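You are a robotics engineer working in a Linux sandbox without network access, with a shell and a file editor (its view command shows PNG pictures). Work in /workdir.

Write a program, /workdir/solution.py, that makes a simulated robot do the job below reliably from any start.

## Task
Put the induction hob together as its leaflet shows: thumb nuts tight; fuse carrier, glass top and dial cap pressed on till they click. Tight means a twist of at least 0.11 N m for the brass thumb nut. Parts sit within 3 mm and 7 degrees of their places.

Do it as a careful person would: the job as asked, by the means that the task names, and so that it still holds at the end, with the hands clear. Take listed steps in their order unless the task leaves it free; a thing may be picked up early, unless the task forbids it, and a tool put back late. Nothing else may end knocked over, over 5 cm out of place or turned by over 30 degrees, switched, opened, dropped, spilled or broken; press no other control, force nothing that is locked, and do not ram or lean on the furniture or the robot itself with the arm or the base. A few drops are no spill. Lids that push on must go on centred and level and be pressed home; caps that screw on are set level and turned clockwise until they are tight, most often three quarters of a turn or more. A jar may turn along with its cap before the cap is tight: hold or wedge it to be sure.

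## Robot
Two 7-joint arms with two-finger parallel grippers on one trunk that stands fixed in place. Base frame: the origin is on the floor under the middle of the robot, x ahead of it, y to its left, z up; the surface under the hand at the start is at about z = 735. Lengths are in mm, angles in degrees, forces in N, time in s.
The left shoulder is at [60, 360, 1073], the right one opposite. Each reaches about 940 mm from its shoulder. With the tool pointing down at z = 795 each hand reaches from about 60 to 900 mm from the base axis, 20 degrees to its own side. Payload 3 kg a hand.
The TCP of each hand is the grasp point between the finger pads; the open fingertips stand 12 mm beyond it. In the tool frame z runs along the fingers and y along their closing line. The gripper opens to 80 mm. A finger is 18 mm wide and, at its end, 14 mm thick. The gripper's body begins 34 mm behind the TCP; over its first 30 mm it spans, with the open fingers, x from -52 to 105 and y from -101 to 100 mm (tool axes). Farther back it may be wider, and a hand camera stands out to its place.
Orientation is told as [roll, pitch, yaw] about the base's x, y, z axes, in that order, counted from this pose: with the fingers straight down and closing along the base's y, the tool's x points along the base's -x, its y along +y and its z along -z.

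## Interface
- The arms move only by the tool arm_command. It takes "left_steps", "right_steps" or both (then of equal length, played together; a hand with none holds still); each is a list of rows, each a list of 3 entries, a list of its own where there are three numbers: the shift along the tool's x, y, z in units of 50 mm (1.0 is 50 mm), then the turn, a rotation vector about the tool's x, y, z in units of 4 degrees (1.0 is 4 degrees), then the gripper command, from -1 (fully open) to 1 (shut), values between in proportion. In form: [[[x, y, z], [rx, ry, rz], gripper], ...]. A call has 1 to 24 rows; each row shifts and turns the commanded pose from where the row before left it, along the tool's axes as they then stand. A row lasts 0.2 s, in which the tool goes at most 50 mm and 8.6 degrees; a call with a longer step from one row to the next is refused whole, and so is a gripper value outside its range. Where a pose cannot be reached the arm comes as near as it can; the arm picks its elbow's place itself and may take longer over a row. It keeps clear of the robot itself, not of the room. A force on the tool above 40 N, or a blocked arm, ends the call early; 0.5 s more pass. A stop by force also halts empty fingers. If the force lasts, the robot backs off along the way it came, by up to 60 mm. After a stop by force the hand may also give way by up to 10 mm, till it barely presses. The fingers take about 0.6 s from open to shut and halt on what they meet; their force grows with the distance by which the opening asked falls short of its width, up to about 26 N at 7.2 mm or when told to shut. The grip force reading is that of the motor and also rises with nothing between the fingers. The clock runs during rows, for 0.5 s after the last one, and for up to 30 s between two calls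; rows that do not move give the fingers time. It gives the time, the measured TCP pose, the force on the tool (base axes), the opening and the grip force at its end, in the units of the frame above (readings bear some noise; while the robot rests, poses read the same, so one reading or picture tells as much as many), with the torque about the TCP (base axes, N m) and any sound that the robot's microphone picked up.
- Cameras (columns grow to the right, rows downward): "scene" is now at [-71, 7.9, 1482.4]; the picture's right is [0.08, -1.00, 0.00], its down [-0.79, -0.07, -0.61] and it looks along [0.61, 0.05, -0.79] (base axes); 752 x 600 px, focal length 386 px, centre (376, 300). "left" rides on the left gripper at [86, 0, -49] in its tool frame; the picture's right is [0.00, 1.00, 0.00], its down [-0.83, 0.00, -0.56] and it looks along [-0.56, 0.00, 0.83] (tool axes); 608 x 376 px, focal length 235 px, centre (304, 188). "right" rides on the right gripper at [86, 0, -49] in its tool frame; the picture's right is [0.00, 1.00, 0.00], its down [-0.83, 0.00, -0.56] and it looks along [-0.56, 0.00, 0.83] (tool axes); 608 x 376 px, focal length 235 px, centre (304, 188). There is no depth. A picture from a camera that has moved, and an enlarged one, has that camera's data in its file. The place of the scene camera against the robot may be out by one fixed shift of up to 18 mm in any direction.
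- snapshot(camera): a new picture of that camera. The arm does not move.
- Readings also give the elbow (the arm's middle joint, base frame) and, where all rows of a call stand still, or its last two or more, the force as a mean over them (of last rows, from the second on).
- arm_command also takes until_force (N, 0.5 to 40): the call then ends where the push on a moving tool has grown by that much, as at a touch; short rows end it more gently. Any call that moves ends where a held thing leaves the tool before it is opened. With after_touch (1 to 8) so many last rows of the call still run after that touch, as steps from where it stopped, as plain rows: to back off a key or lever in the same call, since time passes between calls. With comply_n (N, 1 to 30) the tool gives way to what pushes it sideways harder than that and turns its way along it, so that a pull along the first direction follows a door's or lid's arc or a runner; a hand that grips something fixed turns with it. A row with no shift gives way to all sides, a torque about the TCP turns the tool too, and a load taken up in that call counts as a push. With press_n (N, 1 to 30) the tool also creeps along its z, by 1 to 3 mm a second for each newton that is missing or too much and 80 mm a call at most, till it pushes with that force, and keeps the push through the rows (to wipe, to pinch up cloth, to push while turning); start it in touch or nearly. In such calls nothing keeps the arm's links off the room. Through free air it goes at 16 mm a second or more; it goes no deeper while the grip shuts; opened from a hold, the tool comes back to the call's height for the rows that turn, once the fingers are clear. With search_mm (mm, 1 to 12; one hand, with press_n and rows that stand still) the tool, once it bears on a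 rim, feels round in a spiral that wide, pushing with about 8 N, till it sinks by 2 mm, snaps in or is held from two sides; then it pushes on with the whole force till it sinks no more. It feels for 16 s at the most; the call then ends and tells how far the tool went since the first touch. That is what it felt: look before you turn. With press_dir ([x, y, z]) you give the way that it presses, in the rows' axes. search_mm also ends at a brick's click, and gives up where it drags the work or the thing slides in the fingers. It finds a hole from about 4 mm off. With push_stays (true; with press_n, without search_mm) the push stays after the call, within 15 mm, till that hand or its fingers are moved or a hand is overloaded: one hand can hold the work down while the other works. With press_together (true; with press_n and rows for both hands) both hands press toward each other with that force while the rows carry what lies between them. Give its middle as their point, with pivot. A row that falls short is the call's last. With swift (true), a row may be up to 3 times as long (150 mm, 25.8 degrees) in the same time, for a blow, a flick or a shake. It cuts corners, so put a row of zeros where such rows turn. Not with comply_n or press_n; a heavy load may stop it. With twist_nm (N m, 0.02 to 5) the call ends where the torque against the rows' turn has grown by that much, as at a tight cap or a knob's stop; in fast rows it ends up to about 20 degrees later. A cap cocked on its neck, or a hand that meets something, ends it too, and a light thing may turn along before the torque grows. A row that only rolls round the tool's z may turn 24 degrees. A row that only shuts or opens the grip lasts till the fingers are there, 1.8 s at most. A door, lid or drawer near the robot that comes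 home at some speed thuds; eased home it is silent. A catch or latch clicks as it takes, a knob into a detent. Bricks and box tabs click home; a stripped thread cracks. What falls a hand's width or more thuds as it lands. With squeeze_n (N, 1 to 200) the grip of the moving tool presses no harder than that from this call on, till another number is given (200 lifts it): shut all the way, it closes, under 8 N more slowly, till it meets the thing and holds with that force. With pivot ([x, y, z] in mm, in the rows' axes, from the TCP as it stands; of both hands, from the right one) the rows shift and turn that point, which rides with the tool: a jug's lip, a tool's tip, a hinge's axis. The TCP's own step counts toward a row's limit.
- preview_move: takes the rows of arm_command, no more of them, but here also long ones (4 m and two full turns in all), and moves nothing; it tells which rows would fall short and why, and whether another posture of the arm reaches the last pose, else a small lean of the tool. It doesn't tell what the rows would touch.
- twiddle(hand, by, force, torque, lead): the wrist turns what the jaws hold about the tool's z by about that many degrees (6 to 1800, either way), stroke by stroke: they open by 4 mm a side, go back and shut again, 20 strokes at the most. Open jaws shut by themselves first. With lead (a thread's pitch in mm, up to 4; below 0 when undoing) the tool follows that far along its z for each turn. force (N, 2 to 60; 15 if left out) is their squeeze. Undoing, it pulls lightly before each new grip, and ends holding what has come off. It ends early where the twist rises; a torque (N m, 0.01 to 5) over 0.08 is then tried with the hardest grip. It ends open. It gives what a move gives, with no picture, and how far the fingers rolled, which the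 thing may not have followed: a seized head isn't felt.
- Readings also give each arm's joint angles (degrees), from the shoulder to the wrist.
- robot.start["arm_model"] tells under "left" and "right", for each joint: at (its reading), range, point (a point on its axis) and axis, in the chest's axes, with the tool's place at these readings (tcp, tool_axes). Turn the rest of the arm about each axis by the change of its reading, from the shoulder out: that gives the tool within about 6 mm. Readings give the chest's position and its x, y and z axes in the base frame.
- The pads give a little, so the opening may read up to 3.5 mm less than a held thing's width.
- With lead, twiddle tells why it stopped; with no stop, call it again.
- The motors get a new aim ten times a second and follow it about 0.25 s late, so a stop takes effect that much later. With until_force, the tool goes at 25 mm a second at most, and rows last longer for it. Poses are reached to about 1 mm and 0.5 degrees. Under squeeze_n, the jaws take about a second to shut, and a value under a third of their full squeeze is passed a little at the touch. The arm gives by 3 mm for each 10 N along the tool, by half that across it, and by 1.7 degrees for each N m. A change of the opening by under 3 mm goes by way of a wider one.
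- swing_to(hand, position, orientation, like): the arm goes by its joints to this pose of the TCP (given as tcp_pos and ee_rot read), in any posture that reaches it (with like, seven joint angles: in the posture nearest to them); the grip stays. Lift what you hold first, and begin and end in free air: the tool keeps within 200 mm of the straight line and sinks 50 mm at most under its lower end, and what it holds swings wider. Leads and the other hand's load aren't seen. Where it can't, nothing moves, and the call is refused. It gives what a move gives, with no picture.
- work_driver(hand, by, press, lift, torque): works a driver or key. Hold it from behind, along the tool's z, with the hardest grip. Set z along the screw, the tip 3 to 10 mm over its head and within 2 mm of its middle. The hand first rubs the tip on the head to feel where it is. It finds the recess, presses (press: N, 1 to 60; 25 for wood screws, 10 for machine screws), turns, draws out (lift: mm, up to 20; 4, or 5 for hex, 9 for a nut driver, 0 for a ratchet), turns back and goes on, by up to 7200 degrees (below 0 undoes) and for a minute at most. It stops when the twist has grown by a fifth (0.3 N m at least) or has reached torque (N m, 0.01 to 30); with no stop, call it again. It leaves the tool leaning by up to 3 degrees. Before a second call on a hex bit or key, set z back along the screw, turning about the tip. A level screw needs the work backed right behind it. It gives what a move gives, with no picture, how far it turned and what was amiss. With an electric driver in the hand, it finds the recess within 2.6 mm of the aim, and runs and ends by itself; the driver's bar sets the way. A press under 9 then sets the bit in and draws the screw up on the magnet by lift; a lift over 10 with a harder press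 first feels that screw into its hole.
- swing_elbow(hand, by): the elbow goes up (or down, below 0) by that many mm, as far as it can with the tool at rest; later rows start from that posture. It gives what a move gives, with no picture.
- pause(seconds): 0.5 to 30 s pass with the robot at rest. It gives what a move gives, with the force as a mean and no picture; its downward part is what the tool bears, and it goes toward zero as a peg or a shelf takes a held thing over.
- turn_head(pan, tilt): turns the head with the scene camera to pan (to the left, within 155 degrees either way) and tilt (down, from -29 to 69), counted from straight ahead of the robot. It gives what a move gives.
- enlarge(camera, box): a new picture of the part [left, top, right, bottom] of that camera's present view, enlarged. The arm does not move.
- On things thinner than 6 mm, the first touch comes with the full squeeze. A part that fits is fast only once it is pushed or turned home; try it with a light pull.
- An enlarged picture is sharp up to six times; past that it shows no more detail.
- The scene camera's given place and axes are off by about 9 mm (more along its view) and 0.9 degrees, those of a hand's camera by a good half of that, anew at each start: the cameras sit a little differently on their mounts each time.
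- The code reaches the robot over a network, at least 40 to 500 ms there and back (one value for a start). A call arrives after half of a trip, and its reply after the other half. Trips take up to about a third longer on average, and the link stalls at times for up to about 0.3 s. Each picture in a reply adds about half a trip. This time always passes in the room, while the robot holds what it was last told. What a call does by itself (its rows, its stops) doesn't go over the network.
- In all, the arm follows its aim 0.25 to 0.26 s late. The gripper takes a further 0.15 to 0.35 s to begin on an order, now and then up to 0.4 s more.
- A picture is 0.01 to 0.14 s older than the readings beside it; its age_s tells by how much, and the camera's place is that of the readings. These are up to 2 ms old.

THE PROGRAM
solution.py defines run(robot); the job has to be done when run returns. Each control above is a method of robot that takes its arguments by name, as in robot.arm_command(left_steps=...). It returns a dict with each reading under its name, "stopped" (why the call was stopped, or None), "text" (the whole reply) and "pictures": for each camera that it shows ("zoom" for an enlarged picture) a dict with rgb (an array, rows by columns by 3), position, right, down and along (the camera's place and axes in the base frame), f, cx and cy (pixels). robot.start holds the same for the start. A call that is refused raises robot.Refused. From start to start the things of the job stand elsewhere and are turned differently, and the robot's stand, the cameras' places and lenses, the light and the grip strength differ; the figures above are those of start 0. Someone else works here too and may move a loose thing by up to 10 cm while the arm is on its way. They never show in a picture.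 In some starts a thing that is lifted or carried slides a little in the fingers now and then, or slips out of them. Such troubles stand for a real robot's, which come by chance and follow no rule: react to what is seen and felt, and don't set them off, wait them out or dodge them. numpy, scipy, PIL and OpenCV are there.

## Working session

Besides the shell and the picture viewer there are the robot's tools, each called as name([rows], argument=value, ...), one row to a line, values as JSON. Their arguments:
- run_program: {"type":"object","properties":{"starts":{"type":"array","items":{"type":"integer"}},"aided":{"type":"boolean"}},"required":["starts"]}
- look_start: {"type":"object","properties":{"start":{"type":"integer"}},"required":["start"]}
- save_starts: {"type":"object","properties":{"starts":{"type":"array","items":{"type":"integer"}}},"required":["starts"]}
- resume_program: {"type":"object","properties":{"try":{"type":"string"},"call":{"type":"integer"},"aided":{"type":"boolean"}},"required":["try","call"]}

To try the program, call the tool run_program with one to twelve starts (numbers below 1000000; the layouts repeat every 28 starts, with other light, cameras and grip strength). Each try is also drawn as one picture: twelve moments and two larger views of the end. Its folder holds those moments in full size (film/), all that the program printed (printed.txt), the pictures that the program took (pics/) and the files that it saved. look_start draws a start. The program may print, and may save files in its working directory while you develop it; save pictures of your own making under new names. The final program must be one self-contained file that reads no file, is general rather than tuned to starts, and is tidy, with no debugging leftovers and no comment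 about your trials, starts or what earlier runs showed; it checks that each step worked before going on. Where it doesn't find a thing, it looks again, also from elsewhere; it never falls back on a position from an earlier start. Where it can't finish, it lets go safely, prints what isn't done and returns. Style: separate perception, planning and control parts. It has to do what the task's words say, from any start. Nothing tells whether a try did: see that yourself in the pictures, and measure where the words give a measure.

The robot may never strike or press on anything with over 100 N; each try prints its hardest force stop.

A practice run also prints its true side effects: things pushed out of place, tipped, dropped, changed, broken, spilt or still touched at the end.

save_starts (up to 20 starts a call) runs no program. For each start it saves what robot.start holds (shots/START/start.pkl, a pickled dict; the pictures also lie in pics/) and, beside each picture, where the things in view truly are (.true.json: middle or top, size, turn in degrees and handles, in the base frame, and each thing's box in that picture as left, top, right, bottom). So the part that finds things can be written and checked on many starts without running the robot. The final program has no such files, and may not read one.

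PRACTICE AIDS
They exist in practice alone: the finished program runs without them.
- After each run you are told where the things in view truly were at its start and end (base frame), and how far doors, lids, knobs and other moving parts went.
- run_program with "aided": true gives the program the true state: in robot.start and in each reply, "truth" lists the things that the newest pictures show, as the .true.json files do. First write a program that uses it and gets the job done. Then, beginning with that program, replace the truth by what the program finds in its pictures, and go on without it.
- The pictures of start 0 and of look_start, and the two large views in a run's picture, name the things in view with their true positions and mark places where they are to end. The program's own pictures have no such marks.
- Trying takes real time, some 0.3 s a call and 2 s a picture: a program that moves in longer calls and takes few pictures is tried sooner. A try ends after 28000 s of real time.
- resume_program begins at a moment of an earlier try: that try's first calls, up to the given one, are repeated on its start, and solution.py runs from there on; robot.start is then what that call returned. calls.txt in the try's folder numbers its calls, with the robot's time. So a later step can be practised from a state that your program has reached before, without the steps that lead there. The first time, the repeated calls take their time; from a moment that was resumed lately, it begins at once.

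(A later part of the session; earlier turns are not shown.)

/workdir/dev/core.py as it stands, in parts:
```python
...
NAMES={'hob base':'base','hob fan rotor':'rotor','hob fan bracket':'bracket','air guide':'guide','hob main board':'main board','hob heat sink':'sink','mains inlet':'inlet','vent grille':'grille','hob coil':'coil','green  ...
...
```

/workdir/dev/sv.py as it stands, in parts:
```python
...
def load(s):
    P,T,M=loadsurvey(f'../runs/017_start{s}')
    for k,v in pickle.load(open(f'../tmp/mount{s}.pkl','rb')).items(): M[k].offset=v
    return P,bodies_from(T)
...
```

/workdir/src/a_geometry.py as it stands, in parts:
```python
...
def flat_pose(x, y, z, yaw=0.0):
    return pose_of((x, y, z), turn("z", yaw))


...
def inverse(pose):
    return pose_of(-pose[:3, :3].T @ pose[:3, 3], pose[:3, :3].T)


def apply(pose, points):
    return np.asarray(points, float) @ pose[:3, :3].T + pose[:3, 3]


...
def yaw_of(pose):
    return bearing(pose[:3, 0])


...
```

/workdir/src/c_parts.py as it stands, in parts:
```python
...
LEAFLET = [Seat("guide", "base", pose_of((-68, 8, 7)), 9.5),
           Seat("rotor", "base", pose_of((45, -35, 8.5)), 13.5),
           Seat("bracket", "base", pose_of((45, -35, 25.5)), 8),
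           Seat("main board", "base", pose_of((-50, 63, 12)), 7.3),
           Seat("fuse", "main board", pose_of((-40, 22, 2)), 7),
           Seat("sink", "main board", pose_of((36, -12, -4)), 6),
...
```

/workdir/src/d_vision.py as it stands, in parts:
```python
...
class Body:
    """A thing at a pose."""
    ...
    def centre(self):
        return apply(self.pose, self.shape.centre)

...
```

```bash
cd /workdir; cat src/k_hand.py src/l_pair.py src/m_look.py src/n_handle.py
```

```text
# ======================================================================================
# Control: one hand's moves, grips and pictures
# ======================================================================================

class Trouble(Exception):
    """A step did not go as planned."""


class Link:
    """Passes calls to the robot, and keeps its newest readings and the sounds that it heard."""

    def __init__(self, robot):
        self.robot, self.readings, self.sounds = robot, robot.start, []

    def call(self, name, **arguments):
        try:
            reply = getattr(self.robot, name)(**arguments)
        except self.robot.Refused as refusal:
            raise Trouble(f"{name} was refused: {refusal}") from refusal
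        if "left_tcp_pos" in reply:
            self.readings = reply
        self.sounds += [line for line in reply["text"].splitlines() if line.startswith("heard")]
        return reply


class Hand:
    def __init__(self, link, side):
        self.link, self.side = link, side
        start = link.robot.start
        self.reach = Reach(side, start["arm_model"][side], start["chest position"])
        self.mount, self.bias = Mount(), np.zeros(3)
        self.asked = 80.0
        self.load = self.grip = self.hold = None  # the body held, the grip on it, and its pose in the tool's frame

    def reading(self, name):
        return np.array(self.link.readings[f"{self.side}_{name}"], float)

    @property
    def tool(self):
        """The tool's pose, in the same terms as the poses of this hand's camera."""
        rotation = Rotation.from_euler("xyz", self.reading("ee_rot"), degrees=True).as_matrix()
        return pose_of(self.reading("tcp_pos") - self.bias, rotation @ TOOL_DOWN)

    @property
    def opening(self):
        return float(self.reading("gripper_width"))

    @property
    def holding(self):
        return self.load is not None and -4.5 < self.opening - self.grip.handle.width < 3 and self.opening > 0.5

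    def row(self, shift=(0, 0, 0), rotvec=(0, 0, 0)):
        return [[float(v) / 50 for v in shift], [float(np.degrees(v)) / 4 for v in rotvec], 1 - self.asked / 40]

    def rows(self, path, step=48.0, count=1):
        """Rows that lead from the present pose through the path; count is the least number for each leg."""
        rows, last = [], self.tool
        for goal in path:
            pieces = max(distance(last, goal) / step, angle_between(last, goal) / min(8.4, step / 2))
            pieces, start = max(count, int(np.ceil(pieces))), last
            for share in np.arange(1, pieces + 1) / pieces:
                pose = blend(start, goal, share)
                change = inverse(last) @ pose
                rows.append(self.row(change[:3, 3], to_rotvec(change[:3, :3])))
                last = pose
        return rows

    def play(self, rows, **options):
        """Plays the rows, up to the first call that is stopped, and gives the last reply."""
        for first in range(0, len(rows), 24):
            reply = self.link.call("arm_command", **{f"{self.side}_steps": rows[first:first + 24]}, **options)
            if reply["stopped"]:
                break
        return reply

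    def move(self, *path, step=48.0, **options):
        return self.play(self.rows(path, step), **options)

    def jaws(self, opening, **options):
        self.asked = float(np.clip(opening, 0, 80))
        return self.play([self.row()], **options)

    def descend(self, goal, fine=0.3):
        """Comes down on the goal in steps, each of which corrects the last, and ends in line with it."""
        for height in (9, 3, 1.2, 0.5, 0):
            aim = raised(goal, height)
            if self.tool[2, 3] > aim[2, 3] or height == 0:
                here = raised(self.tool, aim[2, 3] - self.tool[2, 3])
                near = distance(here, aim) < 1
                self.move(blend(here, aim, 0.7 if near else 1.0), step=20)
                if height < 2 and np.linalg.norm((self.tool - goal)[:2, 3]) < fine and angle_between(self.tool, goal) < fine:
                    return

    def travel(self, goal, relief, points=None, level=False):
        """Goes to the goal over everything in between; points are those of the load, in the tool's frame."""
        own = [hand_points(round(opening))[::2] for opening in (self.opening, self.asked)]
        points = np.vstack(own if points is None else [*own, points])
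        route = plan_route(self.reach, self.tool, self.reading("joint angles"), goal, points, relief, level)
        if route is None:
            raise Trouble(f"the {self.side} hand finds no way to its goal")
        path, posture, smooth = route
        step = 25.0 if level else 48.0
        if smooth:
            reply = self.move(*path[:-1] or path, step=step)
        else:
            reply = self.move(path[0])
        over = path[max(0, len(path) - 2)]
        if reply["stopped"] and "force" in reply["stopped"]:
            raise Trouble(f"the {self.side} hand met something on its way")
        if distance(self.tool, over) > 12 or angle_between(self.tool, over) > 4:
            self.swing(over, posture, relief)
        if distance(self.tool, goal) > 4 or angle_between(self.tool, goal) > 2:
            self.move(goal, step=step)

    def swing(self, goal, posture, relief):
        """Goes by the joints, high above the table, where rows can't follow."""
        high = relief.table.z + 370
        over = raised(goal, max(0.0, high - goal[2, 3]))
        self.move(raised(self.tool, max(0.0, high - self.tool[2, 3])))
        angles = Rotation.from_matrix(over[:3, :3] @ TOOL_DOWN).as_euler("xyz", degrees=True)
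        self.link.call("swing_to", hand=self.side, position=(over[:3, 3] + self.bias).tolist(), orientation=angles.tolist(),
                       like=(self.reach.solve(over) or posture).joints.tolist())

    def picture(self, data):
        picture = Picture(data, self.mount)
        picture.screens = [Body("hand", picture.stated @ inverse(CAMERA_IN_TOOL), hand_shape(round(self.opening)))]
        return picture

    def snapshot(self):
        picture = self.picture(self.link.call("snapshot", camera=self.side)["pictures"][self.side])
        self.bias = self.bias + 0.6 * (self.tool - picture.screens[0].pose)[:3, 3]
        return picture

    def enlarge(self, whole, points, most=5.0):
        """An enlarged picture of the part of the whole view that holds the points."""
        size = np.array(whole.rgb.shape[1::-1])
        pixels = np.clip(whole.project(points), 0, size)
        extent = np.ceil(size * np.clip(((np.ptp(pixels, axis=0) + 4) / size).max(), 1 / most, 1))
        corner = np.clip(np.round((pixels.min(0) + pixels.max(0) - extent) / 2), 0, size - extent)
        box_ = [int(v) for v in (*corner, *(corner + extent))]
        return self.picture(self.link.call("enlarge", camera=self.side, box=box_)["pictures"]["zoom"])

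    def pictures(self, points, margin=8.0):
        """The whole view and, if the points take up little of it, an enlarged picture of them."""
        whole = self.snapshot()
        points = np.vstack([points + margin * heading(angle) for angle in range(0, 360, 90)])
        extent = np.ptp(np.clip(whole.project(points), 0, whole.rgb.shape[1::-1]), axis=0)
        small = 0 < (extent / whole.rgb.shape[1::-1]).max() < 0.7
        return [whole, self.enlarge(whole, points)] if small else [whole]


class Pair:
    """Both hands, carrying the glass between them."""
    SQUEEZE = 22.0
    GIVE = 0.15

    def __init__(self, hands):
        self.hands, self.link = hands, hands[0].link
        self.grips = None

    @property
    def line(self):
        left, right = self.hands
        return unit((right.tool[:3, 3] - left.tool[:3, 3]) * (1, 1, 0))

    @property
    def squeeze(self):
        left, right = self.hands
        return float((right.reading("force") - left.reading("force")) @ self.line / 2)

    @property
    def lift(self):
        """The upward force on both hands together; below zero while they bear a weight."""
        return float(sum(hand.reading("force")[2] for hand in self.hands))

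    def move(self, goals, step=25.0, count=1, **options):
        count = max(count, *(len(hand.rows([goal], step)) for hand, goal in zip(self.hands, goals)))
        rows = {f"{hand.side}_steps": hand.rows([goal], step, count) for hand, goal in zip(self.hands, goals)}
        return self.link.call("arm_command", **rows, **options)

    def spread(self, tools, by):
        line = unit((tools[1][:3, 3] - tools[0][:3, 3]) * (1, 1, 0))
        return shifted(tools[0], -by * line), shifted(tools[1], by * line)

    def take(self, pose, grips, height):
        """Straddles two corners of the glass and presses them toward each other."""
        wide = self.spread([pose @ grip for grip in grips], 6)
        for hand, tool in zip(self.hands, wide):
            hand.asked = CRADLE_OPENING
            hand.travel(raised(tool, 60), height)
        self.move([raised(tool, 32) for tool in wide])
        self.move(wide, step=10)
        self.move([hand.tool for hand in self.hands], count=9, press_n=self.SQUEEZE, press_together=True)
        if self.squeeze < self.SQUEEZE / 2:
            raise Trouble("the hands did not close on the glass")
        self.grips = [inverse(pose) @ hand.tool for hand in self.hands]

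    def carry(self, pose, step=20.0, **options):
        """One leg of a carry; the gap between the hands is trimmed to keep the squeeze."""
        goals = [pose @ grip for grip in self.grips]
        gap = distance(*(hand.tool for hand in self.hands)) + 2 * self.GIVE * (self.squeeze - self.SQUEEZE)
        reply = self.move(self.spread(goals, (gap - distance(*goals)) / 2), step, **options)
        if self.squeeze < 5:
            raise Trouble("the glass left the hands")
        return reply

    def release(self):
        self.move(self.spread([hand.tool for hand in self.hands], 10), step=4)
        self.move([raised(hand.tool, 70) for hand in self.hands])


# ======================================================================================
# Control: looking with the hands' cameras
# ======================================================================================

class Crew:
    """The two hands and what they know. One hand works at a time, while the other waits aside."""
    TABLE_HEIGHT, TALLEST = 735.0, 280.0

    def __init__(self, robot):
        self.link = Link(robot)
        self.hands = [Hand(self.link, side) for side in ("left", "right")]
        self.reaches = [hand.reach for hand in self.hands]
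        self.scene, self.surveyed = None, False
        self._relief = None, None

    def relief(self, *without):
        bodies = self.scene.without(*without, *(hand.load for hand in self.hands if hand.load))
        state = [self.surveyed, *(np.round(body.pose[:3] * (100, 100, 100, 2)).tobytes() for body in bodies)]
        if state != self._relief[0]:
            self._relief = state, Relief(self.scene.table, bodies, 0 if self.surveyed else self.TALLEST)
        return self._relief[1]

    def park(self, hand):
        sign = hand.reach.sign
        aside = pose_of((350, -450 * sign, self.TABLE_HEIGHT + 390), turn("z", 90 * sign) @ TOOL_DOWN)
        if distance(hand.tool, aside) > 30:
            hand.asked = 80.0
            hand.travel(aside, self.relief())

    def use(self, reach):
        """The hand of that arm, once the other one is out of its way."""
        for hand in self.hands:
            if hand.reach is not reach:
                self.park(hand)
        return self.hands[self.reaches.index(reach)]

    def view(self, point, far, hands=None, **options):
        """Brings the hand that can do it best to look at a point; None if neither can."""
        plans = [(plan_view(hand.reach, point, far, self.relief(), hand.tool, **options), hand) for hand in hands or self.hands]
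        plans = [(plan.cost + hand.reach.span(point) / 400, plan.tool, hand) for plan, hand in plans if plan]
        if not plans:
            return None
        _, tool, hand = min(plans, key=lambda plan: plan[0])
        self.use(hand.reach).asked = 80.0
        hand.travel(tool, self.relief())
        return hand


class Survey:
    """Finds the table and everything on it, and calibrates the hands' cameras on the way."""

    def __init__(self, crew):
        self.crew, self.pictures = crew, []

    def run(self):
        crew = self.crew
        crew.scene = scene = Scene(find_table([Picture(crew.link.robot.start["pictures"]["scene"], Mount())], crew.TABLE_HEIGHT))
        for hand in crew.hands:
            picture = hand.snapshot()
            calibrate_on_fingers(hand.enlarge(picture, picture.screens[0].cloud))
        self.overview()
        scene.table = find_table(self.pictures, scene.table.z, scene.table)
        evidences = [Evidence(picture, scene.table) for picture in self.pictures]
        for kind, height in (("glass", SHAPES["rest"].high[2]), ("base", 0)):
            found = recognise([kind], evidences, scene.bodies, lambda _: scene.table.z + height, least=0.2)
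            if not found:
                raise Trouble(f"the {kind} is not to be seen")
            scene.bodies += found
        for evidence in evidences:
            evidence.explain(scene.bodies)
        leaflet = find_leaflet(evidences, scene.table)
        if leaflet:
            fit({leaflet: LYING}, self.pictures, scene.bodies, (6, 3, 1.5))
            scene.bodies.append(leaflet)
        crew.surveyed = True
        self.calibrate()
        scene.bodies.append(Body("rest", raised(scene.first("glass").pose, -SHAPES["rest"].high[2])))
        scene.bodies += recognise(["coil", "main board", "key board", "rack"], evidences, scene.bodies, scene.floor)
        merits = recognise(scene.missing(), evidences, scene.bodies, scene.floor)
        scene.bodies += [body for body in merits if merits[body] > 0.55]
        for spot in odd_spots(evidences, scene.table, scene.bodies)[:10]:
            if min(body.shape.gap(apply(inverse(body.pose), spot)) for body in scene.bodies) > 5:
                self.inspect(spot)

    def overview(self):
        crew, points = self.crew, []
        for point in crew.scene.table.grid(330):
            reach = min(crew.reaches, key=lambda arm: arm.span(point))
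            point = point - max(0.0, reach.span(point) - 800) * unit((point - reach.shoulder) * (1, 1, 0))
            if all(np.linalg.norm(point - other) > 130 for _, other in points):
                points.append((crew.reaches.index(reach), point))
        for side, point in sorted(points, key=lambda item: (item[0], item[1][0])):
            hand = crew.view(point, 400, [crew.hands[side]], lowest=crew.scene.table.z + crew.TALLEST + 45)
            if hand:
                self.pictures.append(hand.snapshot())

    def calibrate(self):
        """Each hand looks at the glass from several sides; that fixes its camera's mount and the table's height."""
        crew, scene = self.crew, self.crew.scene
        glass, base = scene.first("glass"), scene.first("base")
        for hand in crew.hands:
            for facing, far, along in ((90, 290, 0), (0, 200, 60), (-90, 290, -60), (-150, 220, 0)):
                if crew.view(apply(glass.pose, (along, 0, 30)), far, [hand], facing=-hand.reach.sign * facing):
                    self.pictures.append(hand.snapshot())
        fit(dict.fromkeys((glass, base), Belief((20, 20, 3, 0.1, 0.1, 5))), self.pictures, scene.bodies,
            (6, 3, 1.5, 0.8), [hand.mount for hand in crew.hands])
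        scene.table.pose[2, 3] = glass.pose[2, 3] - SHAPES["rest"].high[2]

    def inspect(self, spot):
        """Takes a close look at a spot and adds the missing parts that it shows."""
        scene = self.crew.scene
        hand = self.crew.view(spot, 190)
        if hand:
            evidences = [Evidence(picture, scene.table) for picture in hand.pictures(spot[None], 60)]
            scene.bodies += recognise(scene.missing(), evidences[-1:], scene.bodies, scene.floor, least=0.35)


# ======================================================================================
# Control: taking, carrying and seating a part
# ======================================================================================

class Moved(Trouble):
    """A thing is not where it was thought to be."""


class Handler:
    def __init__(self, crew):
        self.crew, self.scene = crew, crew.scene

    def take(self, body, carry):
        """Looks at a thing from just above, grips it and lifts it a little."""
        crew, scene, grip = self.crew, self.scene, carry.grip
        hand, planned = crew.use(carry.reach), body.pose
        hand.asked = pick_stance(carry.reach, grip, body.pose, crew.relief(body))[1]
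        hand.travel(raised(body.pose @ grip.tool, 70), crew.relief())
        if not scene.refit(body, hand.pictures(body.cloud), scene.belief(body), (6, 3, 1.5, 0.7, 0.4)):
            raise Moved(f"the {body.kind} is not where it was")
        if SYMMETRY.get(body.kind) == 0:
            body.pose = pose_of(body.pose[:3, 3], planned[:3, :3])
        if pick_stance(carry.reach, grip, body.pose, crew.relief(body)) is None:
            raise Trouble(f"the {body.kind} can't be gripped as planned")
        goal = body.pose @ grip.tool
        clear = body.shape.high[2] - grip.handle.tips + 3
        hand.move(raised(goal, clear + 6))
        hand.move(raised(goal, clear))
        if hand.move(goal, step=3, until_force=6)["stopped"]:
            raise Trouble(f"the fingers met something beside the {body.kind}")
        hand.load, hand.grip, hand.hold = body, grip, inverse(hand.tool) @ body.pose
        hand.jaws(0)
        hand.hold[1, 3] = inverse(grip.tool)[1, 3]
        if not hand.holding:
            raise Trouble(f"the fingers missed the {body.kind}")
        hand.move(raised(hand.tool, 14), step=4)
        self.see_load(hand, hand.pictures(apply(hand.tool @ hand.hold, body.shape.hull), 3))

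    def see_load(self, hand, pictures):
        """Finds how the load sits in the fingers."""
        body, tool = hand.load, pictures[0].screens[0].pose
        self.scene.move(body, tool @ hand.hold)
        middle = inverse(hand.hold)[:3, 3]
        if not (hand.holding and self.scene.refit(body, pictures, Belief((0.5, 0.5, 0.5, 0.4, 1.0, 1.0), tool[:3, :3]), (2, 1, 0.5, 0.3))):
            raise Trouble(f"the {body.kind} left the fingers")
        hand.hold = inverse(tool) @ body.pose

    def bring(self, hand, pose):
        body = hand.load
        hand.travel(pose @ inverse(hand.hold), self.crew.relief(), apply(hand.hold, body.shape.cloud[::5]), body.kind == "base")

    def let_go(self, hand, height=60):
        body, grip = hand.load, hand.grip
        self.scene.move(body, hand.tool @ hand.hold)
        hand.jaws(grip.opening(2.5))
        hand.load = None
        hand.move(raised(hand.tool, 22), step=6)
        hand.move(raised(hand.tool, height - 22))

    def set_down(self, body, carry):
        """Carries a thing to a flat place."""
        self.take(body, carry)
        hand = self.crew.use(carry.reach)
        self.bring(hand, raised(carry.goal, 20))
        self.see_load(hand, hand.pictures(apply(hand.tool @ hand.hold, body.shape.hull), 3))
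        goal = carry.goal @ inverse(hand.hold)
        hand.descend(raised(goal, 4), 1.0)
        hand.move(raised(goal, -4), step=1, until_force=3)
        self.let_go(hand)
        self.scene.move(body, pose_of((*body.pose[:2, 3], carry.goal[2, 3]), turn("z", yaw_of(body.pose))))
        self.scene.refit(body, hand.pictures(body.cloud), self.scene.belief(body))

    def seat(self, body, seat, carry):
        """Carries a part over its seat, lines it up by sight and lowers it home."""
        scene = self.scene
        parent = scene.first(seat.parent)
        wanted = inverse(parent.pose) @ carry.goal
        self.take(body, carry)
        hand = self.crew.use(carry.reach)
        self.bring(hand, raised(carry.goal, seat.entry + 22))
        for height in (22, 7):
            hand.descend(raised(parent.pose @ wanted, seat.entry + height) @ inverse(hand.hold), 2.0)
            pictures = hand.pictures(np.vstack([apply(pose, body.shape.hull) for pose in (hand.tool @ hand.hold, parent.pose @ wanted)]), 12)
            self.see_load(hand, pictures)
            self.see_parent(parent, pictures)
            if SYMMETRY.get(body.kind, 360) < 90:
                wanted = pose_of(wanted[:3, 3], turn("z", yaw_of(inverse(parent.pose) @ body.pose)))
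        goal = parent.pose @ wanted @ inverse(hand.hold)
        hand.descend(raised(goal, seat.entry + 1.5))
        self.lower(hand, seat, goal)
        self.let_go(hand, 45)
        scene.move(body, parent.pose @ wanted)
        scene.parents[body] = parent
        pictures = hand.pictures(body.cloud, 12)
        self.see_parent(parent, pictures)
        scene.refit(body, pictures, Belief((2, 2, 3, 3, 3, 3)))

    def see_parent(self, parent, pictures):
        base = self.scene.first("base")
        if not self.scene.refit(base, pictures, Belief((5, 5, 1.5, 0.2, 0.2, 3))):
            raise Moved("the base is not where it was")
        if parent is not base:
            self.scene.refit(parent, pictures, Belief((1, 1, 0.5, 0.3, 0.3, 0.7)), (1.5, 0.7, 0.4))

    def lower(self, hand, seat, goal):
        short = hand.grip.handle.short
        reply = hand.move(raised(goal, seat.entry - 3), step=0.8, until_force=2.5)
        if not reply["stopped"]:
            reply = hand.move(raised(goal, short + 2.5), step=2, until_force=4)
        if not reply["stopped"]:
            hand.move(raised(goal, short or -3), step=1, until_force=4)
```

```bash
cd /workdir; cat dev/harness.py dev/t4.py dev/core.py build.sh; ls runs/018_start0 | head -80; cat runs/018_start0/log.txt | cut -c1-220 | tail -90
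```

```text
import json, time, traceback
NAMES={'hob base':'base','hob fan rotor':'rotor','hob fan bracket':'bracket','air guide':'guide','hob main board':'main board','hob heat sink':'sink','mains inlet':'inlet','vent grille':'grille','hob coil':'coil','green key board':'key board','display module':'display','red fuse carrier':'fuse','brass thumb nut':'nut','hob glass top':'glass','hob dial cap':'cap','heat sensor':'sensor','hob parts rack':'rack','glass rest':'rest'}
def lines(o): return [l for l in o['text'].split('\n') if not l.startswith(('left_','right_','clock','chest','head','left joints','right joints','stopped','picture')) and l.strip()]
def show(pose): return ' '.join(f'{v:.1f}' for v in np.r_[pose[:3,3],Rotation.from_matrix(pose[:3,:3]).as_euler('xyz',degrees=True)])
class DEV: n=0; pics=0; truth=[]; clock=0; log=None; t0=time.process_time()
def log(*a):
    DEV.log=DEV.log or open('log.txt','w'); print(f'[{DEV.n} {DEV.clock:.0f}s]',*a,file=DEV.log,flush=True)
_call=Link.call
def _logged(self,name,**k):
    DEV.n+=1
    o=_call(self,name,**k); DEV.clock=o.get('clock',DEV.clock)
    if o.get('truth'): DEV.truth=o['truth']
    if name not in('snapshot','enlarge'):
        opts={a:b for a,b in k.items() if 'steps' not in a and a not in('like','orientation','position')}; L=[l for l in lines(o) if 'ran' not in l[:5]]
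        side='left' if 'left_steps' in k or k.get('hand')=='left' else 'right'
        if opts or L or o['stopped']: log('  .',name[:5],side[0],opts,'z',o[side+'_tcp_pos'][2],'F',o[side+'_force'],'w',o[side+'_gripper_width'],o['stopped'] or '',*L)
    return o
Link.call=_logged
def overlay(pic,body,others):
    im=((pic.rgb[...,::-1]/255.)**.7*255).astype('uint8'); m=EdgeMatch(body,pic,others,1.0)
    if len(m.pixels):
        for q,o in zip(m.pixels,m.misses(.7)[1]>.14): cv2.circle(im,(int(q[0]*16),int(q[1]*16)),10,(255,255,0) if o else (255,0,255),-1,cv2.LINE_AA,4)
    return im
_refit=Scene.refit; _fit=fit
def _logfit(beliefs,*a,**k):
    r=_fit(beliefs,*a,**k); DEV.last=r; return r
fit=_logfit
def _logrefit(self,body,pictures,*a,**k):
    before=body.pose; ok=_refit(self,body,pictures,*a,**k); (trial,r),=DEV.last.items(); DEV.pics+=1
    cv2.imwrite(f'f{DEV.n:04d}_{body.kind[:5].replace(" ","")}.jpg',np.hstack([overlay(p,trial,[b for b in self.bodies if b is not body]) for p in pictures[-2:]]),[1,80])
    log('  fit',body.kind,'OK' if ok else 'FAIL',f'seen {r.seen:.2f} borne {r.borne:.2f} d',show(inverse(before)@trial.pose)); return ok
Scene.refit=_logrefit
def truth_vs(body):
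    T=[t for t in DEV.truth if NAMES.get(t['name'])==body.kind]
    if not T: return ''
    t=min(T,key=lambda t:np.linalg.norm(np.subtract(t['centre'],body.centre))); return f"vs truth {np.round(body.centre-t['centre'],1)} yaw {wrap(yaw_of(body.pose)-t['yaw'],SYMMETRY.get(body.kind,360) or 1):.1f} tilt {t['tilt']}"
def save_state(crew,name='state.json'):
    sc=crew.scene; json.dump(dict(n=DEV.n,table=[sc.table.pose.tolist(),sc.table.half.tolist()],bodies=[(b.kind,b.pose.tolist(),sc.bodies.index(sc.parents[b]) if b in sc.parents else None) for b in sc.bodies],hands=[(h.mount.offset.tolist(),h.bias.tolist(),h.asked) for h in crew.hands]),open(name,'w'))
def load_state(crew,path):
    d=json.load(open(path)); crew.scene=sc=Scene(Table(*map(np.array,d['table']))); sc.bodies=[Body(k,np.array(p)) for k,p,_ in d['bodies']]
    sc.parents={b:sc.bodies[r[2]] for b,r in zip(sc.bodies,d['bodies']) if r[2] is not None}; crew.surveyed=True; DEV.n=d['n']
    for h,(m,b,a) in zip(crew.hands,d['hands']): h.mount.offset,h.bias,h.asked=np.array(m),np.array(b),a
def run(robot):
    crew=Crew(robot)
    try:
        S=Survey(crew); S.run(); sc=crew.scene; save_state(crew,'s_survey.json')
        log('missing',sc.missing(),'table',sc.table.z,[show(h.mount.offset) for h in crew.hands],'cpu',time.process_time()-DEV.t0)
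        H=Handler(crew); base,glass=sc.first('base'),sc.first('glass')
        goals=[glass.pose@flat_pose(0,0,30.5,a) for a in (0,180)]
        c=plan_carry(takers(crew.reaches,base,crew.relief(base)),goals,crew.relief(base)); log('base',c.reach.sign,c.grip.lean,c.cost)
        H.set_down(base,c); log('base on glass',show(inverse(glass.pose)@base.pose),truth_vs(base)); save_state(crew,'s_base.json')
        for seat in LEAFLET[:4]:
            b=sc.loose(seat.kind)[0]; par=sc.first(seat.parent); rel=crew.relief(b)
            c=plan_carry(takers(crew.reaches,b,rel),seat.poses(par.pose),rel); log(seat.kind,c and (c.reach.sign,c.grip.lean,round(c.cost,2)))
            if c: H.seat(b,seat,c); log('SEATED',seat.kind,show(inverse(par.pose@seat.pose)@b.pose),truth_vs(b)); save_state(crew,f's_{seat.kind[:4]}.json')
    except Exception: log(traceback.format_exc()[-700:])
    for h in crew.hands:
        if h.load is None: crew.park(h)
    log('cpu',time.process_time()-DEV.t0)
import glob,json,os,sys,time,pickle
for _f in sorted(glob.glob('/workdir/src/*.py')): exec(compile(open(_f).read(),_f,'exec'))
np.set_printoptions(suppress=True,linewidth=170,precision=2)
NAMES={'hob base':'base','hob fan rotor':'rotor','hob fan bracket':'bracket','air guide':'guide','hob main board':'main board','hob heat sink':'sink','mains inlet':'inlet','vent grille':'grille','hob coil':'coil','green key board':'key board','display module':'display','red fuse carrier':'fuse','brass thumb nut':'nut','hob glass top':'glass','hob dial cap':'cap','heat sensor':'sensor','hob parts rack':'rack','glass rest':'rest'}
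def loadpic(n,mounts,cam=None):
    p=json.load(open(n+'.json')); p['rgb']=cv2.imread(n+'.png')[...,::-1].copy()
    q=Picture(p,mounts[cam or p['cam']]); q.meta=p; q.name=n; return q
def gam(im,g=0.65): return ((im/255.)**g*255).astype('uint8')
def grid(ims,n):
    ims=list(ims)
    while len(ims)%n: ims.append(ims[0]*0)
    return np.vstack([np.hstack(ims[i:i+n]) for i in range(0,len(ims),n)])
def overlay(pic,bodies,size=480,rad=None,others=(),centre=None):
    b=bodies[0]; c=b.centre if centre is None else np.array(centre); rad=rad or b.shape.radius*1.08
    u=pic.project(c); r=rad*pic.focal/apply(inverse(pic.pose),c)[2]; s=size/2/r
    M=np.array([[s,0,size/2-s*u[0]],[0,s,size/2-s*u[1]]])
    im=gam(cv2.warpAffine(pic.rgb[...,::-1],M,(size,size),flags=cv2.INTER_CUBIC))
    for b in bodies:
        m=EdgeMatch(b,pic,list(others)+list(bodies),1.0); ok=m.misses(.7)[1]>.14
        for q,o in zip(m.pixels@M[:,:2].T+M[:,2],ok): cv2.circle(im,(int(q[0]*16),int(q[1]*16)),12,(255,255,0) if o else (255,0,255),-1,cv2.LINE_AA,4)
    return im
def show(pose): return np.r_[pose[:3,3],Rotation.from_matrix(pose[:3,:3]).as_euler('xyz',degrees=True)].round(2)
def loadsurvey(folder):
    d=json.load(open(folder+'/survey.json')); mounts={c:Mount() for c in ('left','right','scene')}; out=[]
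    for e in d['log']:
        S=np.array(e['stated']); m=np.array(e['middle'])+.5
        p=Picture(dict(rgb=cv2.imread(f"{folder}/{e['name']}.png")[...,::-1],position=S[:3,3],right=S[:3,0],down=S[:3,1],along=S[:3,2],f=e['f'],cx=m[0],cy=m[1]),mounts[e['cam']],[Body('hand',np.array(e['tool']),hand_shape(round(e['opening'])))] if e['tool'] else [])
        p.tag,p.cam,p.name=e['tag'],e['cam'],e['name']; out.append(p)
    return out,d['truth'],mounts
#!/bin/sh
# usage: build.sh [extra files appended after the modules]
cd /workdir; cat src/*.py "$@" > solution.py; python3 -m py_compile solution.py && wc -l solution.py
calls.txt
f0067_base.jpg
f0073_base.jpg
f0075_base.jpg
f0083_base.jpg
f0087_guide.jpg
f0094_guide.jpg
f0099_base.jpg
f0099_guide.jpg
f0104_base.jpg
f0104_guide.jpg
f0114_base.jpg
f0114_guide.jpg
f0118_rotor.jpg
f0125_rotor.jpg
f0130_base.jpg
f0130_rotor.jpg
f0135_base.jpg
f0135_rotor.jpg
f0147_base.jpg
f0147_rotor.jpg
f0151_brack.jpg
f0158_brack.jpg
f0162_base.jpg
f0162_brack.jpg
f0166_base.jpg
f0166_brack.jpg
f0177_base.jpg
f0177_brack.jpg
f0181_main.jpg
film
film.png
log.txt
pics
printed.txt
s_base.json
s_brac.json
s_guid.json
s_roto.json
s_survey.json
solution.py
[65 149s] missing ['grille', 'sensor', 'nut'] table 735.140191360197 ['-1.6 -2.1 7.3 0.1 0.0 0.2', '2.6 -0.1 1.7 -0.5 0.4 -0.2'] cpu 26.116741922
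[65 149s] base -1 0 0.3508885020361179
[67 154s]   fit base OK seen 0.60 borne 0.81 d 0.8 0.7 1.5 0.0 -0.2 0.1
[70 160s]   . arm_c l {'until_force': 6} z 754.6 F [0.2, 0.5, -0.9] w 14.6 
[73 163s]   fit base OK seen 0.20 borne 0.79 d -0.2 0.2 0.2 -0.0 0.0 -1.6
[75 168s]   fit base OK seen 0.20 borne 0.75 d -0.0 0.0 0.1 -0.1 0.0 -0.1
[79 173s]   . arm_c l {'until_force': 3} z 813.9 F [0.2, 0.4, -5.2] w 2.7 stopped in row 9 (left hand): the force on the tool changed by as much as was asked; the commanded pose now lies on the row's line, as far along a
[83 176s]   fit base OK seen 0.55 borne 0.82 d -0.1 -0.1 0.0 0.0 -0.1 0.1
[83 176s] base on glass -0.8 -0.0 30.5 0.0 -0.1 0.3 vs truth [ 0.3 -0.   1.7] yaw 0.1 tilt 0
[83 176s] guide (1, -10, 1.0)
[87 187s]   fit guide OK seen 0.76 borne 0.92 d -0.8 0.3 0.3 -0.0 0.0 -0.4
[90 191s]   . arm_c r {'until_force': 6} z 756.9 F [0.0, -0.6, 0.2] w 15.7 
[94 194s]   fit guide OK seen 0.47 borne 0.94 d 0.2 0.0 0.1 -0.1 -0.2 -0.1
[99 199s]   fit guide OK seen 0.47 borne 0.92 d 0.2 0.1 0.1 0.1 -0.2 0.0
[99 199s]   fit base OK seen 0.21 borne 0.81 d -1.1 -0.3 0.8 -0.1 0.0 -0.1
[104 202s]   fit guide OK seen 0.47 borne 0.96 d 0.2 -0.1 0.1 0.1 -0.0 -0.0
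[104 202s]   fit base OK seen 0.18 borne 0.82 d 0.2 0.0 -0.2 -0.0 -0.0 -0.0
[109 208s]   . arm_c r {'until_force': 2.5} z 830.0 F [-0.4, 0.4, 0.1] w 3.6 stopped in row 6 (right hand): the force on the tool changed by as much as was asked; the commanded pose now lies on the row's line, as far alo
[114 211s]   fit base OK seen 0.22 borne 0.82 d -0.1 -0.4 -0.2 0.1 0.2 -0.0
[114 211s]   fit guide OK seen 0.70 borne 0.96 d 0.7 -0.5 0.5 -0.2 -0.1 0.1
[114 211s] SEATED guide 0.7 -0.5 0.5 -0.2 -0.1 0.1 vs truth [0.7 0.6 1.2] yaw 0.1 tilt 0
[114 211s] rotor (1, 0, 0.3)
[118 218s]   fit rotor OK seen 0.89 borne 0.74 d -0.5 1.2 -0.5 0.0 0.0 0.3
[121 222s]   . arm_c r {'until_force': 6} z 754.8 F [-0.3, -0.4, 1.9] w 42.2 
[125 225s]   fit rotor OK seen 0.64 borne 0.65 d 0.1 0.0 0.1 0.5 -0.0 -0.3
[130 231s]   fit rotor OK seen 0.63 borne 0.69 d -0.0 0.1 0.0 -0.3 -0.4 -0.4
[130 231s]   fit base OK seen 0.30 borne 0.82 d -0.0 0.4 -0.1 0.0 -0.1 -0.0
[135 234s]   fit rotor OK seen 0.63 borne 0.70 d 0.1 0.1 -0.1 -0.1 -0.2 -0.2
[135 234s]   fit base OK seen 0.26 borne 0.85 d 0.1 0.1 0.1 0.0 0.0 0.0
[140 240s]   . arm_c r {'until_force': 2.5} z 833.5 F [0.4, 1.2, -0.4] w 29.1 
[141 241s]   . arm_c r {'until_force': 4} z 824.9 F [-0.1, 2.4, 1.0] w 29.1 
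[142 243s]   . arm_c r {'until_force': 4} z 822.3 F [-0.2, 1.2, 1.1] w 28.9 stopped in row 5 (right hand): the force on the tool changed by as much as was asked; the commanded pose now lies on the row's line, as far alon
[147 246s]   fit base OK seen 0.35 borne 0.85 d 0.4 -0.1 -0.1 -0.0 -0.0 0.1
[147 246s]   fit rotor OK seen 0.88 borne 0.76 d 0.1 0.2 -0.2 -0.2 0.4 0.5
[147 246s] SEATED rotor -0.1 0.1 -0.2 -0.2 0.4 59.5 vs truth [1.2 0.2 0.3] yaw 0.6 tilt 0
[147 246s] bracket (-1, 0, 0.44)
[151 256s]   fit bracket OK seen 0.86 borne 0.93 d -0.3 -0.1 -0.7 -0.0 -0.0 -0.0
[154 260s]   . arm_c l {'until_force': 6} z 748.2 F [0.0, -0.5, -0.2] w 45.9 
[158 264s]   fit bracket OK seen 0.73 borne 0.93 d -0.2 -0.0 -0.1 0.1 -0.0 0.1
[162 269s]   fit bracket OK seen 0.73 borne 0.78 d -0.0 -0.0 0.2 0.0 0.0 -0.1
[162 269s]   fit base OK seen 0.39 borne 0.80 d 0.8 0.2 -0.3 0.0 -0.0 0.1
[166 272s]   fit bracket OK seen 0.73 borne 0.84 d 0.0 -0.0 0.0 0.0 0.1 0.0
[166 272s]   fit base OK seen 0.30 borne 0.82 d 0.1 0.1 -0.0 -0.0 -0.0 0.0
[170 277s]   . arm_c l {'until_force': 2.5} z 837.1 F [-0.1, 0.0, 0.1] w 33.0 
[171 278s]   . arm_c l {'until_force': 4} z 835.6 F [0.8, 0.0, -0.2] w 33.0 
[172 280s]   . arm_c l {'until_force': 4} z 832.4 F [0.6, -0.3, 0.7] w 33.0 stopped in row 6 (left hand): the force on the tool changed by as much as was asked; the commanded pose now lies on the row's line, as far along
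[177 283s]   fit base OK seen 0.36 borne 0.82 d 0.3 0.2 -0.0 -0.0 -0.1 -0.1
[177 283s]   fit bracket OK seen 0.81 borne 0.84 d -0.0 -0.1 0.1 -0.2 0.1 -0.3
[177 283s] SEATED bracket 0.0 0.1 0.1 -0.2 0.1 179.7 vs truth [ 0.3 -0.1  0.5] yaw -0.1 tilt 0
[177 283s] main board (1, 0, 0.48)
[181 293s]   fit main board FAIL seen 0.85 borne 0.35 d -1.0 -0.6 -0.9 -0.0 0.0 -1.7
[181 293s] Traceback (most recent call last):
  File "solution.py", line 2004, in run
    if c: H.seat(b,seat,c); log('SEATED',seat.kind,show(inverse(par.pose@seat.pose)@b.pose),truth_vs(b)); save_state(crew,f's_{seat.kind[:4]}.json')
          ~~~~~~^^^^^^^^^^
  File "solution.py", line 1914, in seat
    self.take(body, carry)
    ~~~~~~~~~^^^^^^^^^^^^^
  File "solution.py", line 1856, in take
    raise Moved(f"the {body.kind} is not where it was")
<run_path>.Moved: the main board is not where it was

[182 298s] cpu 38.226062683
```

```bash
cd /workdir; cat runs/018_start2/log.txt | cut -c1-220 | tail -30; cat runs/018_start0/printed.txt | cut -c1-1500 | tail -20; cat runs/018_start2/printed.txt | cut -c1-600 | tail
```

```text
[59 115s] missing ['grille', 'nut'] table 734.9922025944938 ['-1.9 -0.5 -5.5 0.2 -0.2 -0.3', '-1.0 -0.8 -0.5 -0.1 0.4 0.2'] cpu 25.047222324
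[59 115s] base 1 0 0.5014880300246227
[62 121s]   fit base OK seen 0.62 borne 0.81 d 0.5 -0.8 0.7 0.0 -0.1 0.0
[65 127s]   . arm_c r {'until_force': 6} z 754.4 F [-0.3, 0.7, -1.0] w 14.8 
[68 130s]   fit base FAIL seen 0.26 borne 0.38 d 0.0 -0.5 0.3 -0.4 0.1 -0.9
[68 130s] Traceback (most recent call last):
  File "solution.py", line 2000, in run
    H.set_down(base,c); log('base on glass',show(inverse(glass.pose)@base.pose),truth_vs(base)); save_state(crew,'s_base.json')
    ~~~~~~~~~~^^^^^^^^
  File "solution.py", line 1898, in set_down
    self.take(body, carry)
    ~~~~~~~~~^^^^^^^^^^^^^
  File "solution.py", line 1873, in take
    self.see_load(hand, hand.pictures(apply(hand.tool @ hand.hold, body.shape.hull), 3))
    ~~~~~~~~~~~~~^^^^^^^^^^^^^^^^^^^^^^^^^^^^^^^^^^^^^^^^^^^^^^^^^^^^^^^^^^^^^^^^^^^^^^^
  File "solution.py", line 1881, in see_load
    raise Trouble(f"the {body.kind} left the fingers")
<run_path>.Trouble: the base left the fingers

[68 130s] cpu 27.001795100000002
```

View /workdir/runs/018_start0/f0181_main.jpg

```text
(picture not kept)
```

View /workdir/runs/018_start0/film.png

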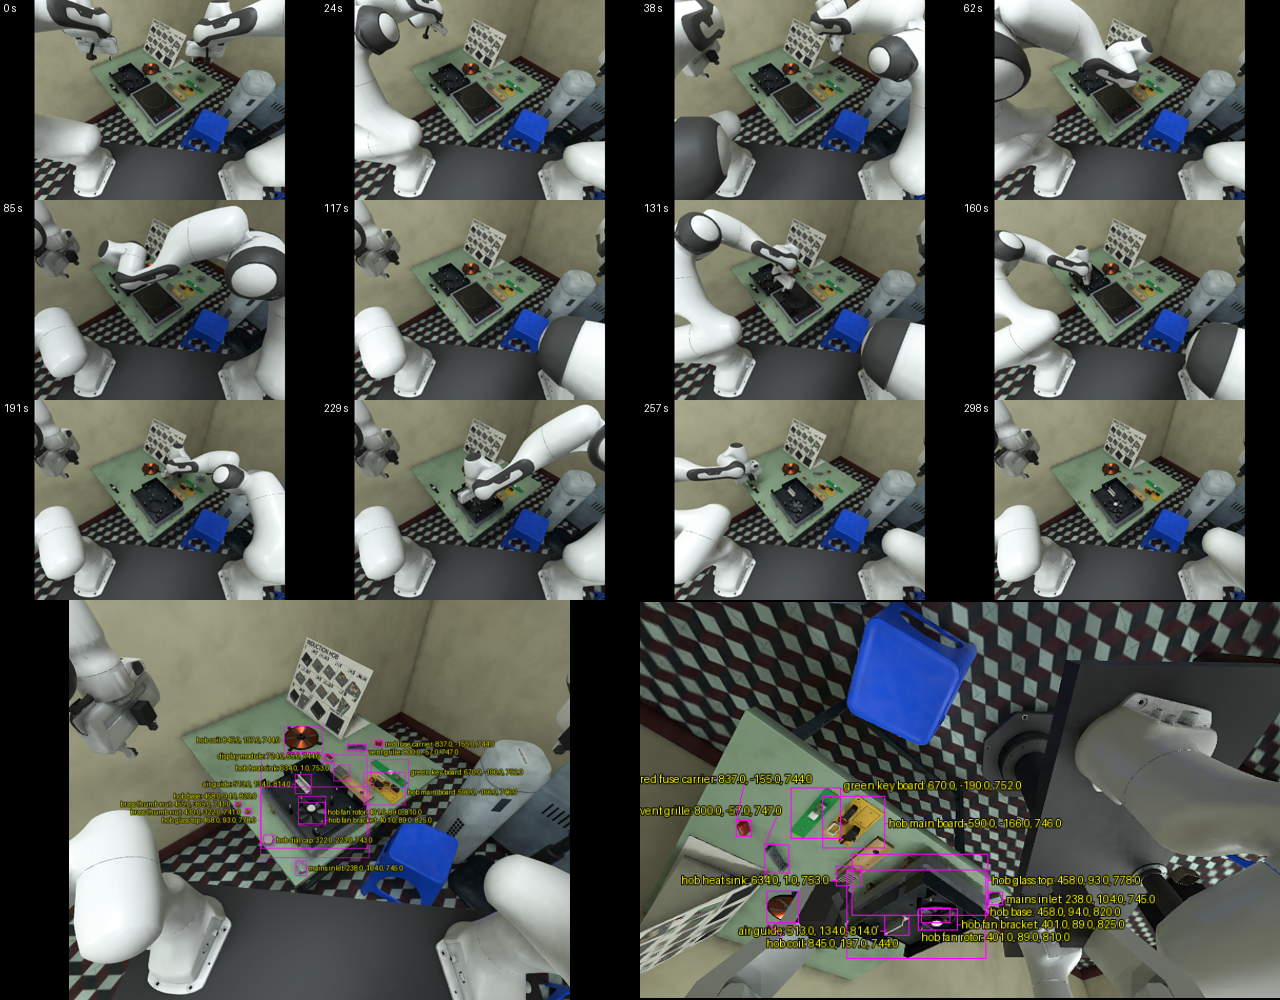

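```bash
cd /workdir; python3 - <<'E'
exec(open('dev/core.py').read())
d=json.load(open('runs/018_start0/s_survey.json'))
for k,p,_ in d['bodies']:
    b=Body(k,np.array(p)); print(k,b.centre.round(1),round(yaw_of(b.pose),1))
T=json.load(open('shots/0/pics/000_scene.true.json')) if os.path.exists('shots/0/pics/000_scene.true.json') else None
print(os.listdir('shots/0'),os.listdir('shots/0/pics'))
print(str(T)[:1500])
E
```

```text
glass [457.8  93.4 778.4] -138.1
base [690.2 343.6 761.3] -135.1
leaflet [1064.9   92.6  866.6] -134.4
rest [457.8  93.4 749.1] -138.1
rack [589.9 -42.5 740.2] -135.9
key board [ 671.1 -188.5  752.4] -44.9
main board [ 635.2 -120.2  746.7] -132.3
coil [844.8 197.4 743.6] -134.5
bracket [587.6 442.7 741.2] 46.9
guide [765.6  15.8 748.6] -132.0
nut [431.1 322.2 741.1] 2.5
sink [632.6   6.6 751.4] 41.4
display [725.3  55.  744.1] 132.9
fuse [ 837.4 -154.   744.7] 78.6
nut [456.2 364.7 741.1] -0.0
cap [324.3 223.4 743.2] 9.0
rotor [ 759.7 -248.8  743.1] 5.0
inlet [238.1 104.1 745.9] 26.9
['start.pkl', 'pics'] ['000_scene.png', '000_left.json', '000_left.png', '000_scene.json', '000_scene.true.json', '000_right.true.json', '000_right.png', '000_left.true.json', '000_right.json']
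{'time_s': 0.0, 'things': [{'name': 'hob base', 'centre': [689.0, 343.0, 761.0], 'size': [292.0, 216.0, 52.0], 'yaw': -135.0, 'tilt': 0, 'foot_top_z': [735.0, 787.0], 'box': [222, 188, 348, 290]}, {'name': 'hob fan rotor', 'centre': [759.0, -249.0, 743.0], 'size': [84.0, 86.0, 16.0], 'yaw': 5.0, 'tilt': 0, 'foot_top_z': [735.0, 751.0], 'box': [484, 226, 515, 248]}, {'name': 'hob fan bracket', 'centre': [587.0, 443.0, 741.0], 'size': [126.0, 34.0, 12.0], 'yaw': -133.0, 'tilt': 0, 'foot_top_z': [735.0, 747.0], 'box': [225, 251, 255, 281]}, {'name': 'air guide', 'centre': [765.0, 15.0, 748.0], 'size': [72.0, 18.0, 27.0], 'yaw': -132.0, 'tilt': 0, 'foot_top_z': [735.0, 762.0], 'box': [394, 216, 417, 238]}, {'name': 'hob main board', 'centre': [635.0, -121.0, 746.0], 'size': [150.0, 70.0, 23.0], 'yaw': -132.0, 'tilt': 0, 'foot_top_z': [735.0, 758.0], 'box': [425, 246, 485, 291]}, {'name': 'hob heat sink', 'centre': [634.0, 1.0, 753.0], 'size': [56.0, 34.0, 27.0], 'yaw': -136.0, 'tilt': 0, 'foot_top_z': [739.0, 767.0], 'box': [397, 247, 421, 271]}, {'name': 'mains inlet', 'centre': [238.0, 104.0, 745.0], 'size': [33.0, 23.0, 20.0], 'yaw': 27.0, 'tilt': 0, 'foot_top_z': [735.0, 755.0], 'box': [340, 391, 356, 412]}, {'name': 'vent grille', 'centre': [800.0, -57.0, 747.0], 'size': [12.0, 80.0, 24.0], 'yaw': -177.0, 'tilt': 0, 'foot_top_z': [735.0, 759.0], 'box': [417, 216, 446, 225]}, {'name': 'hob coil', 'centre': [845.0, 197.0, 744.0], 'size': [196.0, 176.0, 17.0], 'yaw': -134.0, 't
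```

View /workdir/runs/018_start2/f0068_base.jpg

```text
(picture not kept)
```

```bash
cd /workdir; cat dev/topview.py | head -12; python3 - <<'E'
exec(open('dev/core.py').read())
def things(s):
    T={}
    for c in ('scene','left','right'):
        for t in json.load(open(f'shots/{s}/pics/000_{c}.true.json'))['things']: T[(t['name'],tuple(t['centre']))]=t
    return list(T.values())
for s in range(28):
    T=things(s); g=[t for t in T if t['name']=='hob glass top']
    if not g: print(s,'no glass'); continue
    g=g[0]; G=flat_pose(*g['centre'][:2],735,g['yaw']); 
    if G[:2,0]@np.array(g['centre'][:2])<0: G=G@flat_pose(0,0,0,180)
    out=[]; kinds=[NAMES.get(t['name'],t['name']) for t in T]
    for t,k in zip(T,kinds):
        if k in('glass','rest'): continue
        P=inverse(G)@flat_pose(*t['centre'][:2],735,t['yaw']); c=apply(P,[(a*t['size'][0]/2,b*t['size'][1]/2,0) for a in np.linspace(-1,1,15) for b in np.linspace(-1,1,15)])
        m=np.abs(c[:,1])<122
        if m.any() and np.abs(c[m,0]).min()<225: out.append(f"{k[:5]}({P[0,3]:.0f},{P[1,3]:.0f})e{np.abs(c[m,0]).min():.0f}h{t['foot_top_z'][1]-735:.0f}")
    miss=['base']+[x.kind for x in LEAFLET]
    for k in kinds:
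        if k in miss: miss.remove(k)
    print(s,np.round(G[:2,3]),round(yaw_of(G)),' '.join(out),'| miss',*[m[:4] for m in miss])
E
```

```text
import sys,json,pickle; sys.path.insert(0,'/workdir/dev')
from lib0 import *
def things(s):
    out=[]
    for c in ('scene','left','right'):
        for x in json.load(open(f'/workdir/shots/{s}/pics/000_{c}.true.json'))['things']:
            if not any(y['name']==x['name'] and y['centre']==x['centre'] for y in out): out.append(x)
    return out
if __name__=='__main__':
  ims=[]
  for s in range(28):
    d=pickle.load(open(f'shots/{s}/start.pkl','rb')); p=d['pictures']['scene']
0 [458.  93.] 42 base(339,31)e188h52 | miss sens nut
1 no glass
2 [ 502. -320.] 0 base(332,16)e186h52 | miss nut cap
3 [502. -20.] 0 base(321,20)e171h52 nut(-174,112)e162h12 | miss nut cap
4 [493.  33.] 43 base(355,42)e205h52 nut(160,70)e147h12 | miss nut cap
5 [511.  58.] 45 base(344,18)e198h52 nut(-156,33)e143h12 | miss nut cap
6 [459.  93.] 46 base(340,8)e192h52 | miss nut cap
7 no glass
8 [540. 149.] 44 base(355,35)e204h52 nut(-147,99)e134h12 | miss sens nut
9 [452. -70.] 0 base(360,26)e214h52 | miss nut disp
10 [500. 186.] 44 base(345,33)e197h52 | miss inle cap
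11 no glass
12 no glass
13 no glass
14 [511. 129.] 45 base(372,18)e224h52 | miss nut cap
15 no glass
16 no glass
17 [451.  93.] 43 base(350,15)e196h52 | miss nut cap
18 [490. 108.] 47  | miss sens cap
19 no glass
20 no glass
21 no glass
22 [492.  39.] 44 base(369,30)e222h52 | miss sens cap
23 [489. 116.] 46 base(352,12)e205h52 rotor(240,-155)e200h16 senso(-146,-120)e131h17 | miss nut cap
24 [475.  51.] 43 base(358,17)e208h52 | miss inle cap
25 [492. 181.] 47 nut(201,55)e189h12 | miss nut nut
26 [511.  58.] 45 base(331,20)e182h52 fuse(-180,-73)e173h19 nut(120,122)e108h12 | miss inle cap
27 no glass
```

```bash
cd /workdir
ls runs/018_start0/pics | head -70 | tr '\n' ' '; cat runs/018_start0/pics/$(ls runs/018_start0/pics | grep json | sed -n 8p); head -70 runs/018_start0/calls.txt | cut -c1-60 | tr '\n' ';'
```

```text
000_left.json 000_left.png 000_right.json 000_right.png 000_scene.json 000_scene.png 001_left.json 001_left.png 002_zoom.json 002_zoom.png 003_right.json 003_right.png 004_zoom.json 004_zoom.png 008_left.json 008_left.png 010_left.json 010_left.png 013_left.json 013_left.png 015_left.json 015_left.png 021_left.json 021_left.png 025_right.json 025_right.png 030_left.json 030_left.png 032_left.json 032_left.png 035_left.json 035_left.png 037_left.json 037_left.png 041_right.json 041_right.png 044_right.json 044_right.png 047_right.json 047_right.png 049_right.json 049_right.png 052_right.json 052_right.png 053_zoom.json 053_zoom.png 057_left.json 057_left.png 058_zoom.json 058_zoom.png 062_right.json 062_right.png 063_zoom.json 063_zoom.png 068_left.json 068_left.png 069_zoom.json 069_zoom.png 072_left.json 072_left.png 073_zoom.json 073_zoom.png 077_right.json 077_right.png 078_zoom.json 078_zoom.png 082_left.json 082_left.png 083_zoom.json 083_zoom.png {"position":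 [401.9, 66.1, 1147.7], "right": [0.1868, 0.9824, -0.0011], "down": [0.9824, -0.1869, 0.0036], "along": [0.0034, -0.0017, -1.0], "f": 234.7, "cx": 304.0, "cy": 188.0, "age_s": 0.104}1 0.5 s snapshot;2 0.7 s enlarge;3 1.1 s snapshot;4 1.3 s enlarge;5 4.9 s arm_command;6 7.3 s arm_command;7 7.4 s snapshot;8 9.7 s arm_command;9 9.8 s snapshot;10 15.0 s arm_command;11 15.1 s snapshot;12 18.2 s arm_command;13 18.5 s snapshot;14 24.1 s arm_command;15 29.1 s arm_command;16 30.0 s arm_command;17 30.1 s snapshot;18 34.4 s arm_command;19 37.5 s arm_command;20 37.6 s snapshot;21 47.7 s arm_command;22 53.2 s arm_command;23 53.3 s snapshot;24 57.9 s arm_command;25 58.0 s snapshot;26 62.3 s arm_command;27 62.5 s snapshot;28 66.1 s arm_command;29 66.2 s snapshot;30 70.5 s arm_command;31 75.5 s arm_command;32 75.6 s snapshot;33 80.2 s arm_command;34 80.3 s snapshot;35 84.7 s arm_command;36 84.8 s snapshot;37 88.4 s arm_command;38 88.5 s snapshot;39 103.6 s arm_command;40 103.7 s snapshot;41 103.8 s enlarge;42 109.1 s arm_command;43 112.5 s arm_command;44 112.6 s snapshot;45 112.8 s enlarge;46 116.6 s arm_command;47 119.7 s arm_command;48 119.8 s snapshot;49 120.0 s enlarge;50 123.8 s arm_command;51 124.6 s arm_command;52 128.4 s arm_command;53 128.5 s snapshot;54 128.6 s enlarge;55 131.3 s arm_command;56 131.4 s snapshot;57 131.5 s enlarge;58 135.2 s arm_command;59 139.7 s arm_command;60 139.8 s snapshot;61 139.9 s enlarge;62 145.2 s arm_command;63 148.8 s arm_command;64 148.9 s snapshot;65 149.1 s enlarge;66 154.1 s arm_command;67 154.2 s snapshot;68 155.4 s arm_command;69 156.3 s arm_command;70 160.2 s arm_command;
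```

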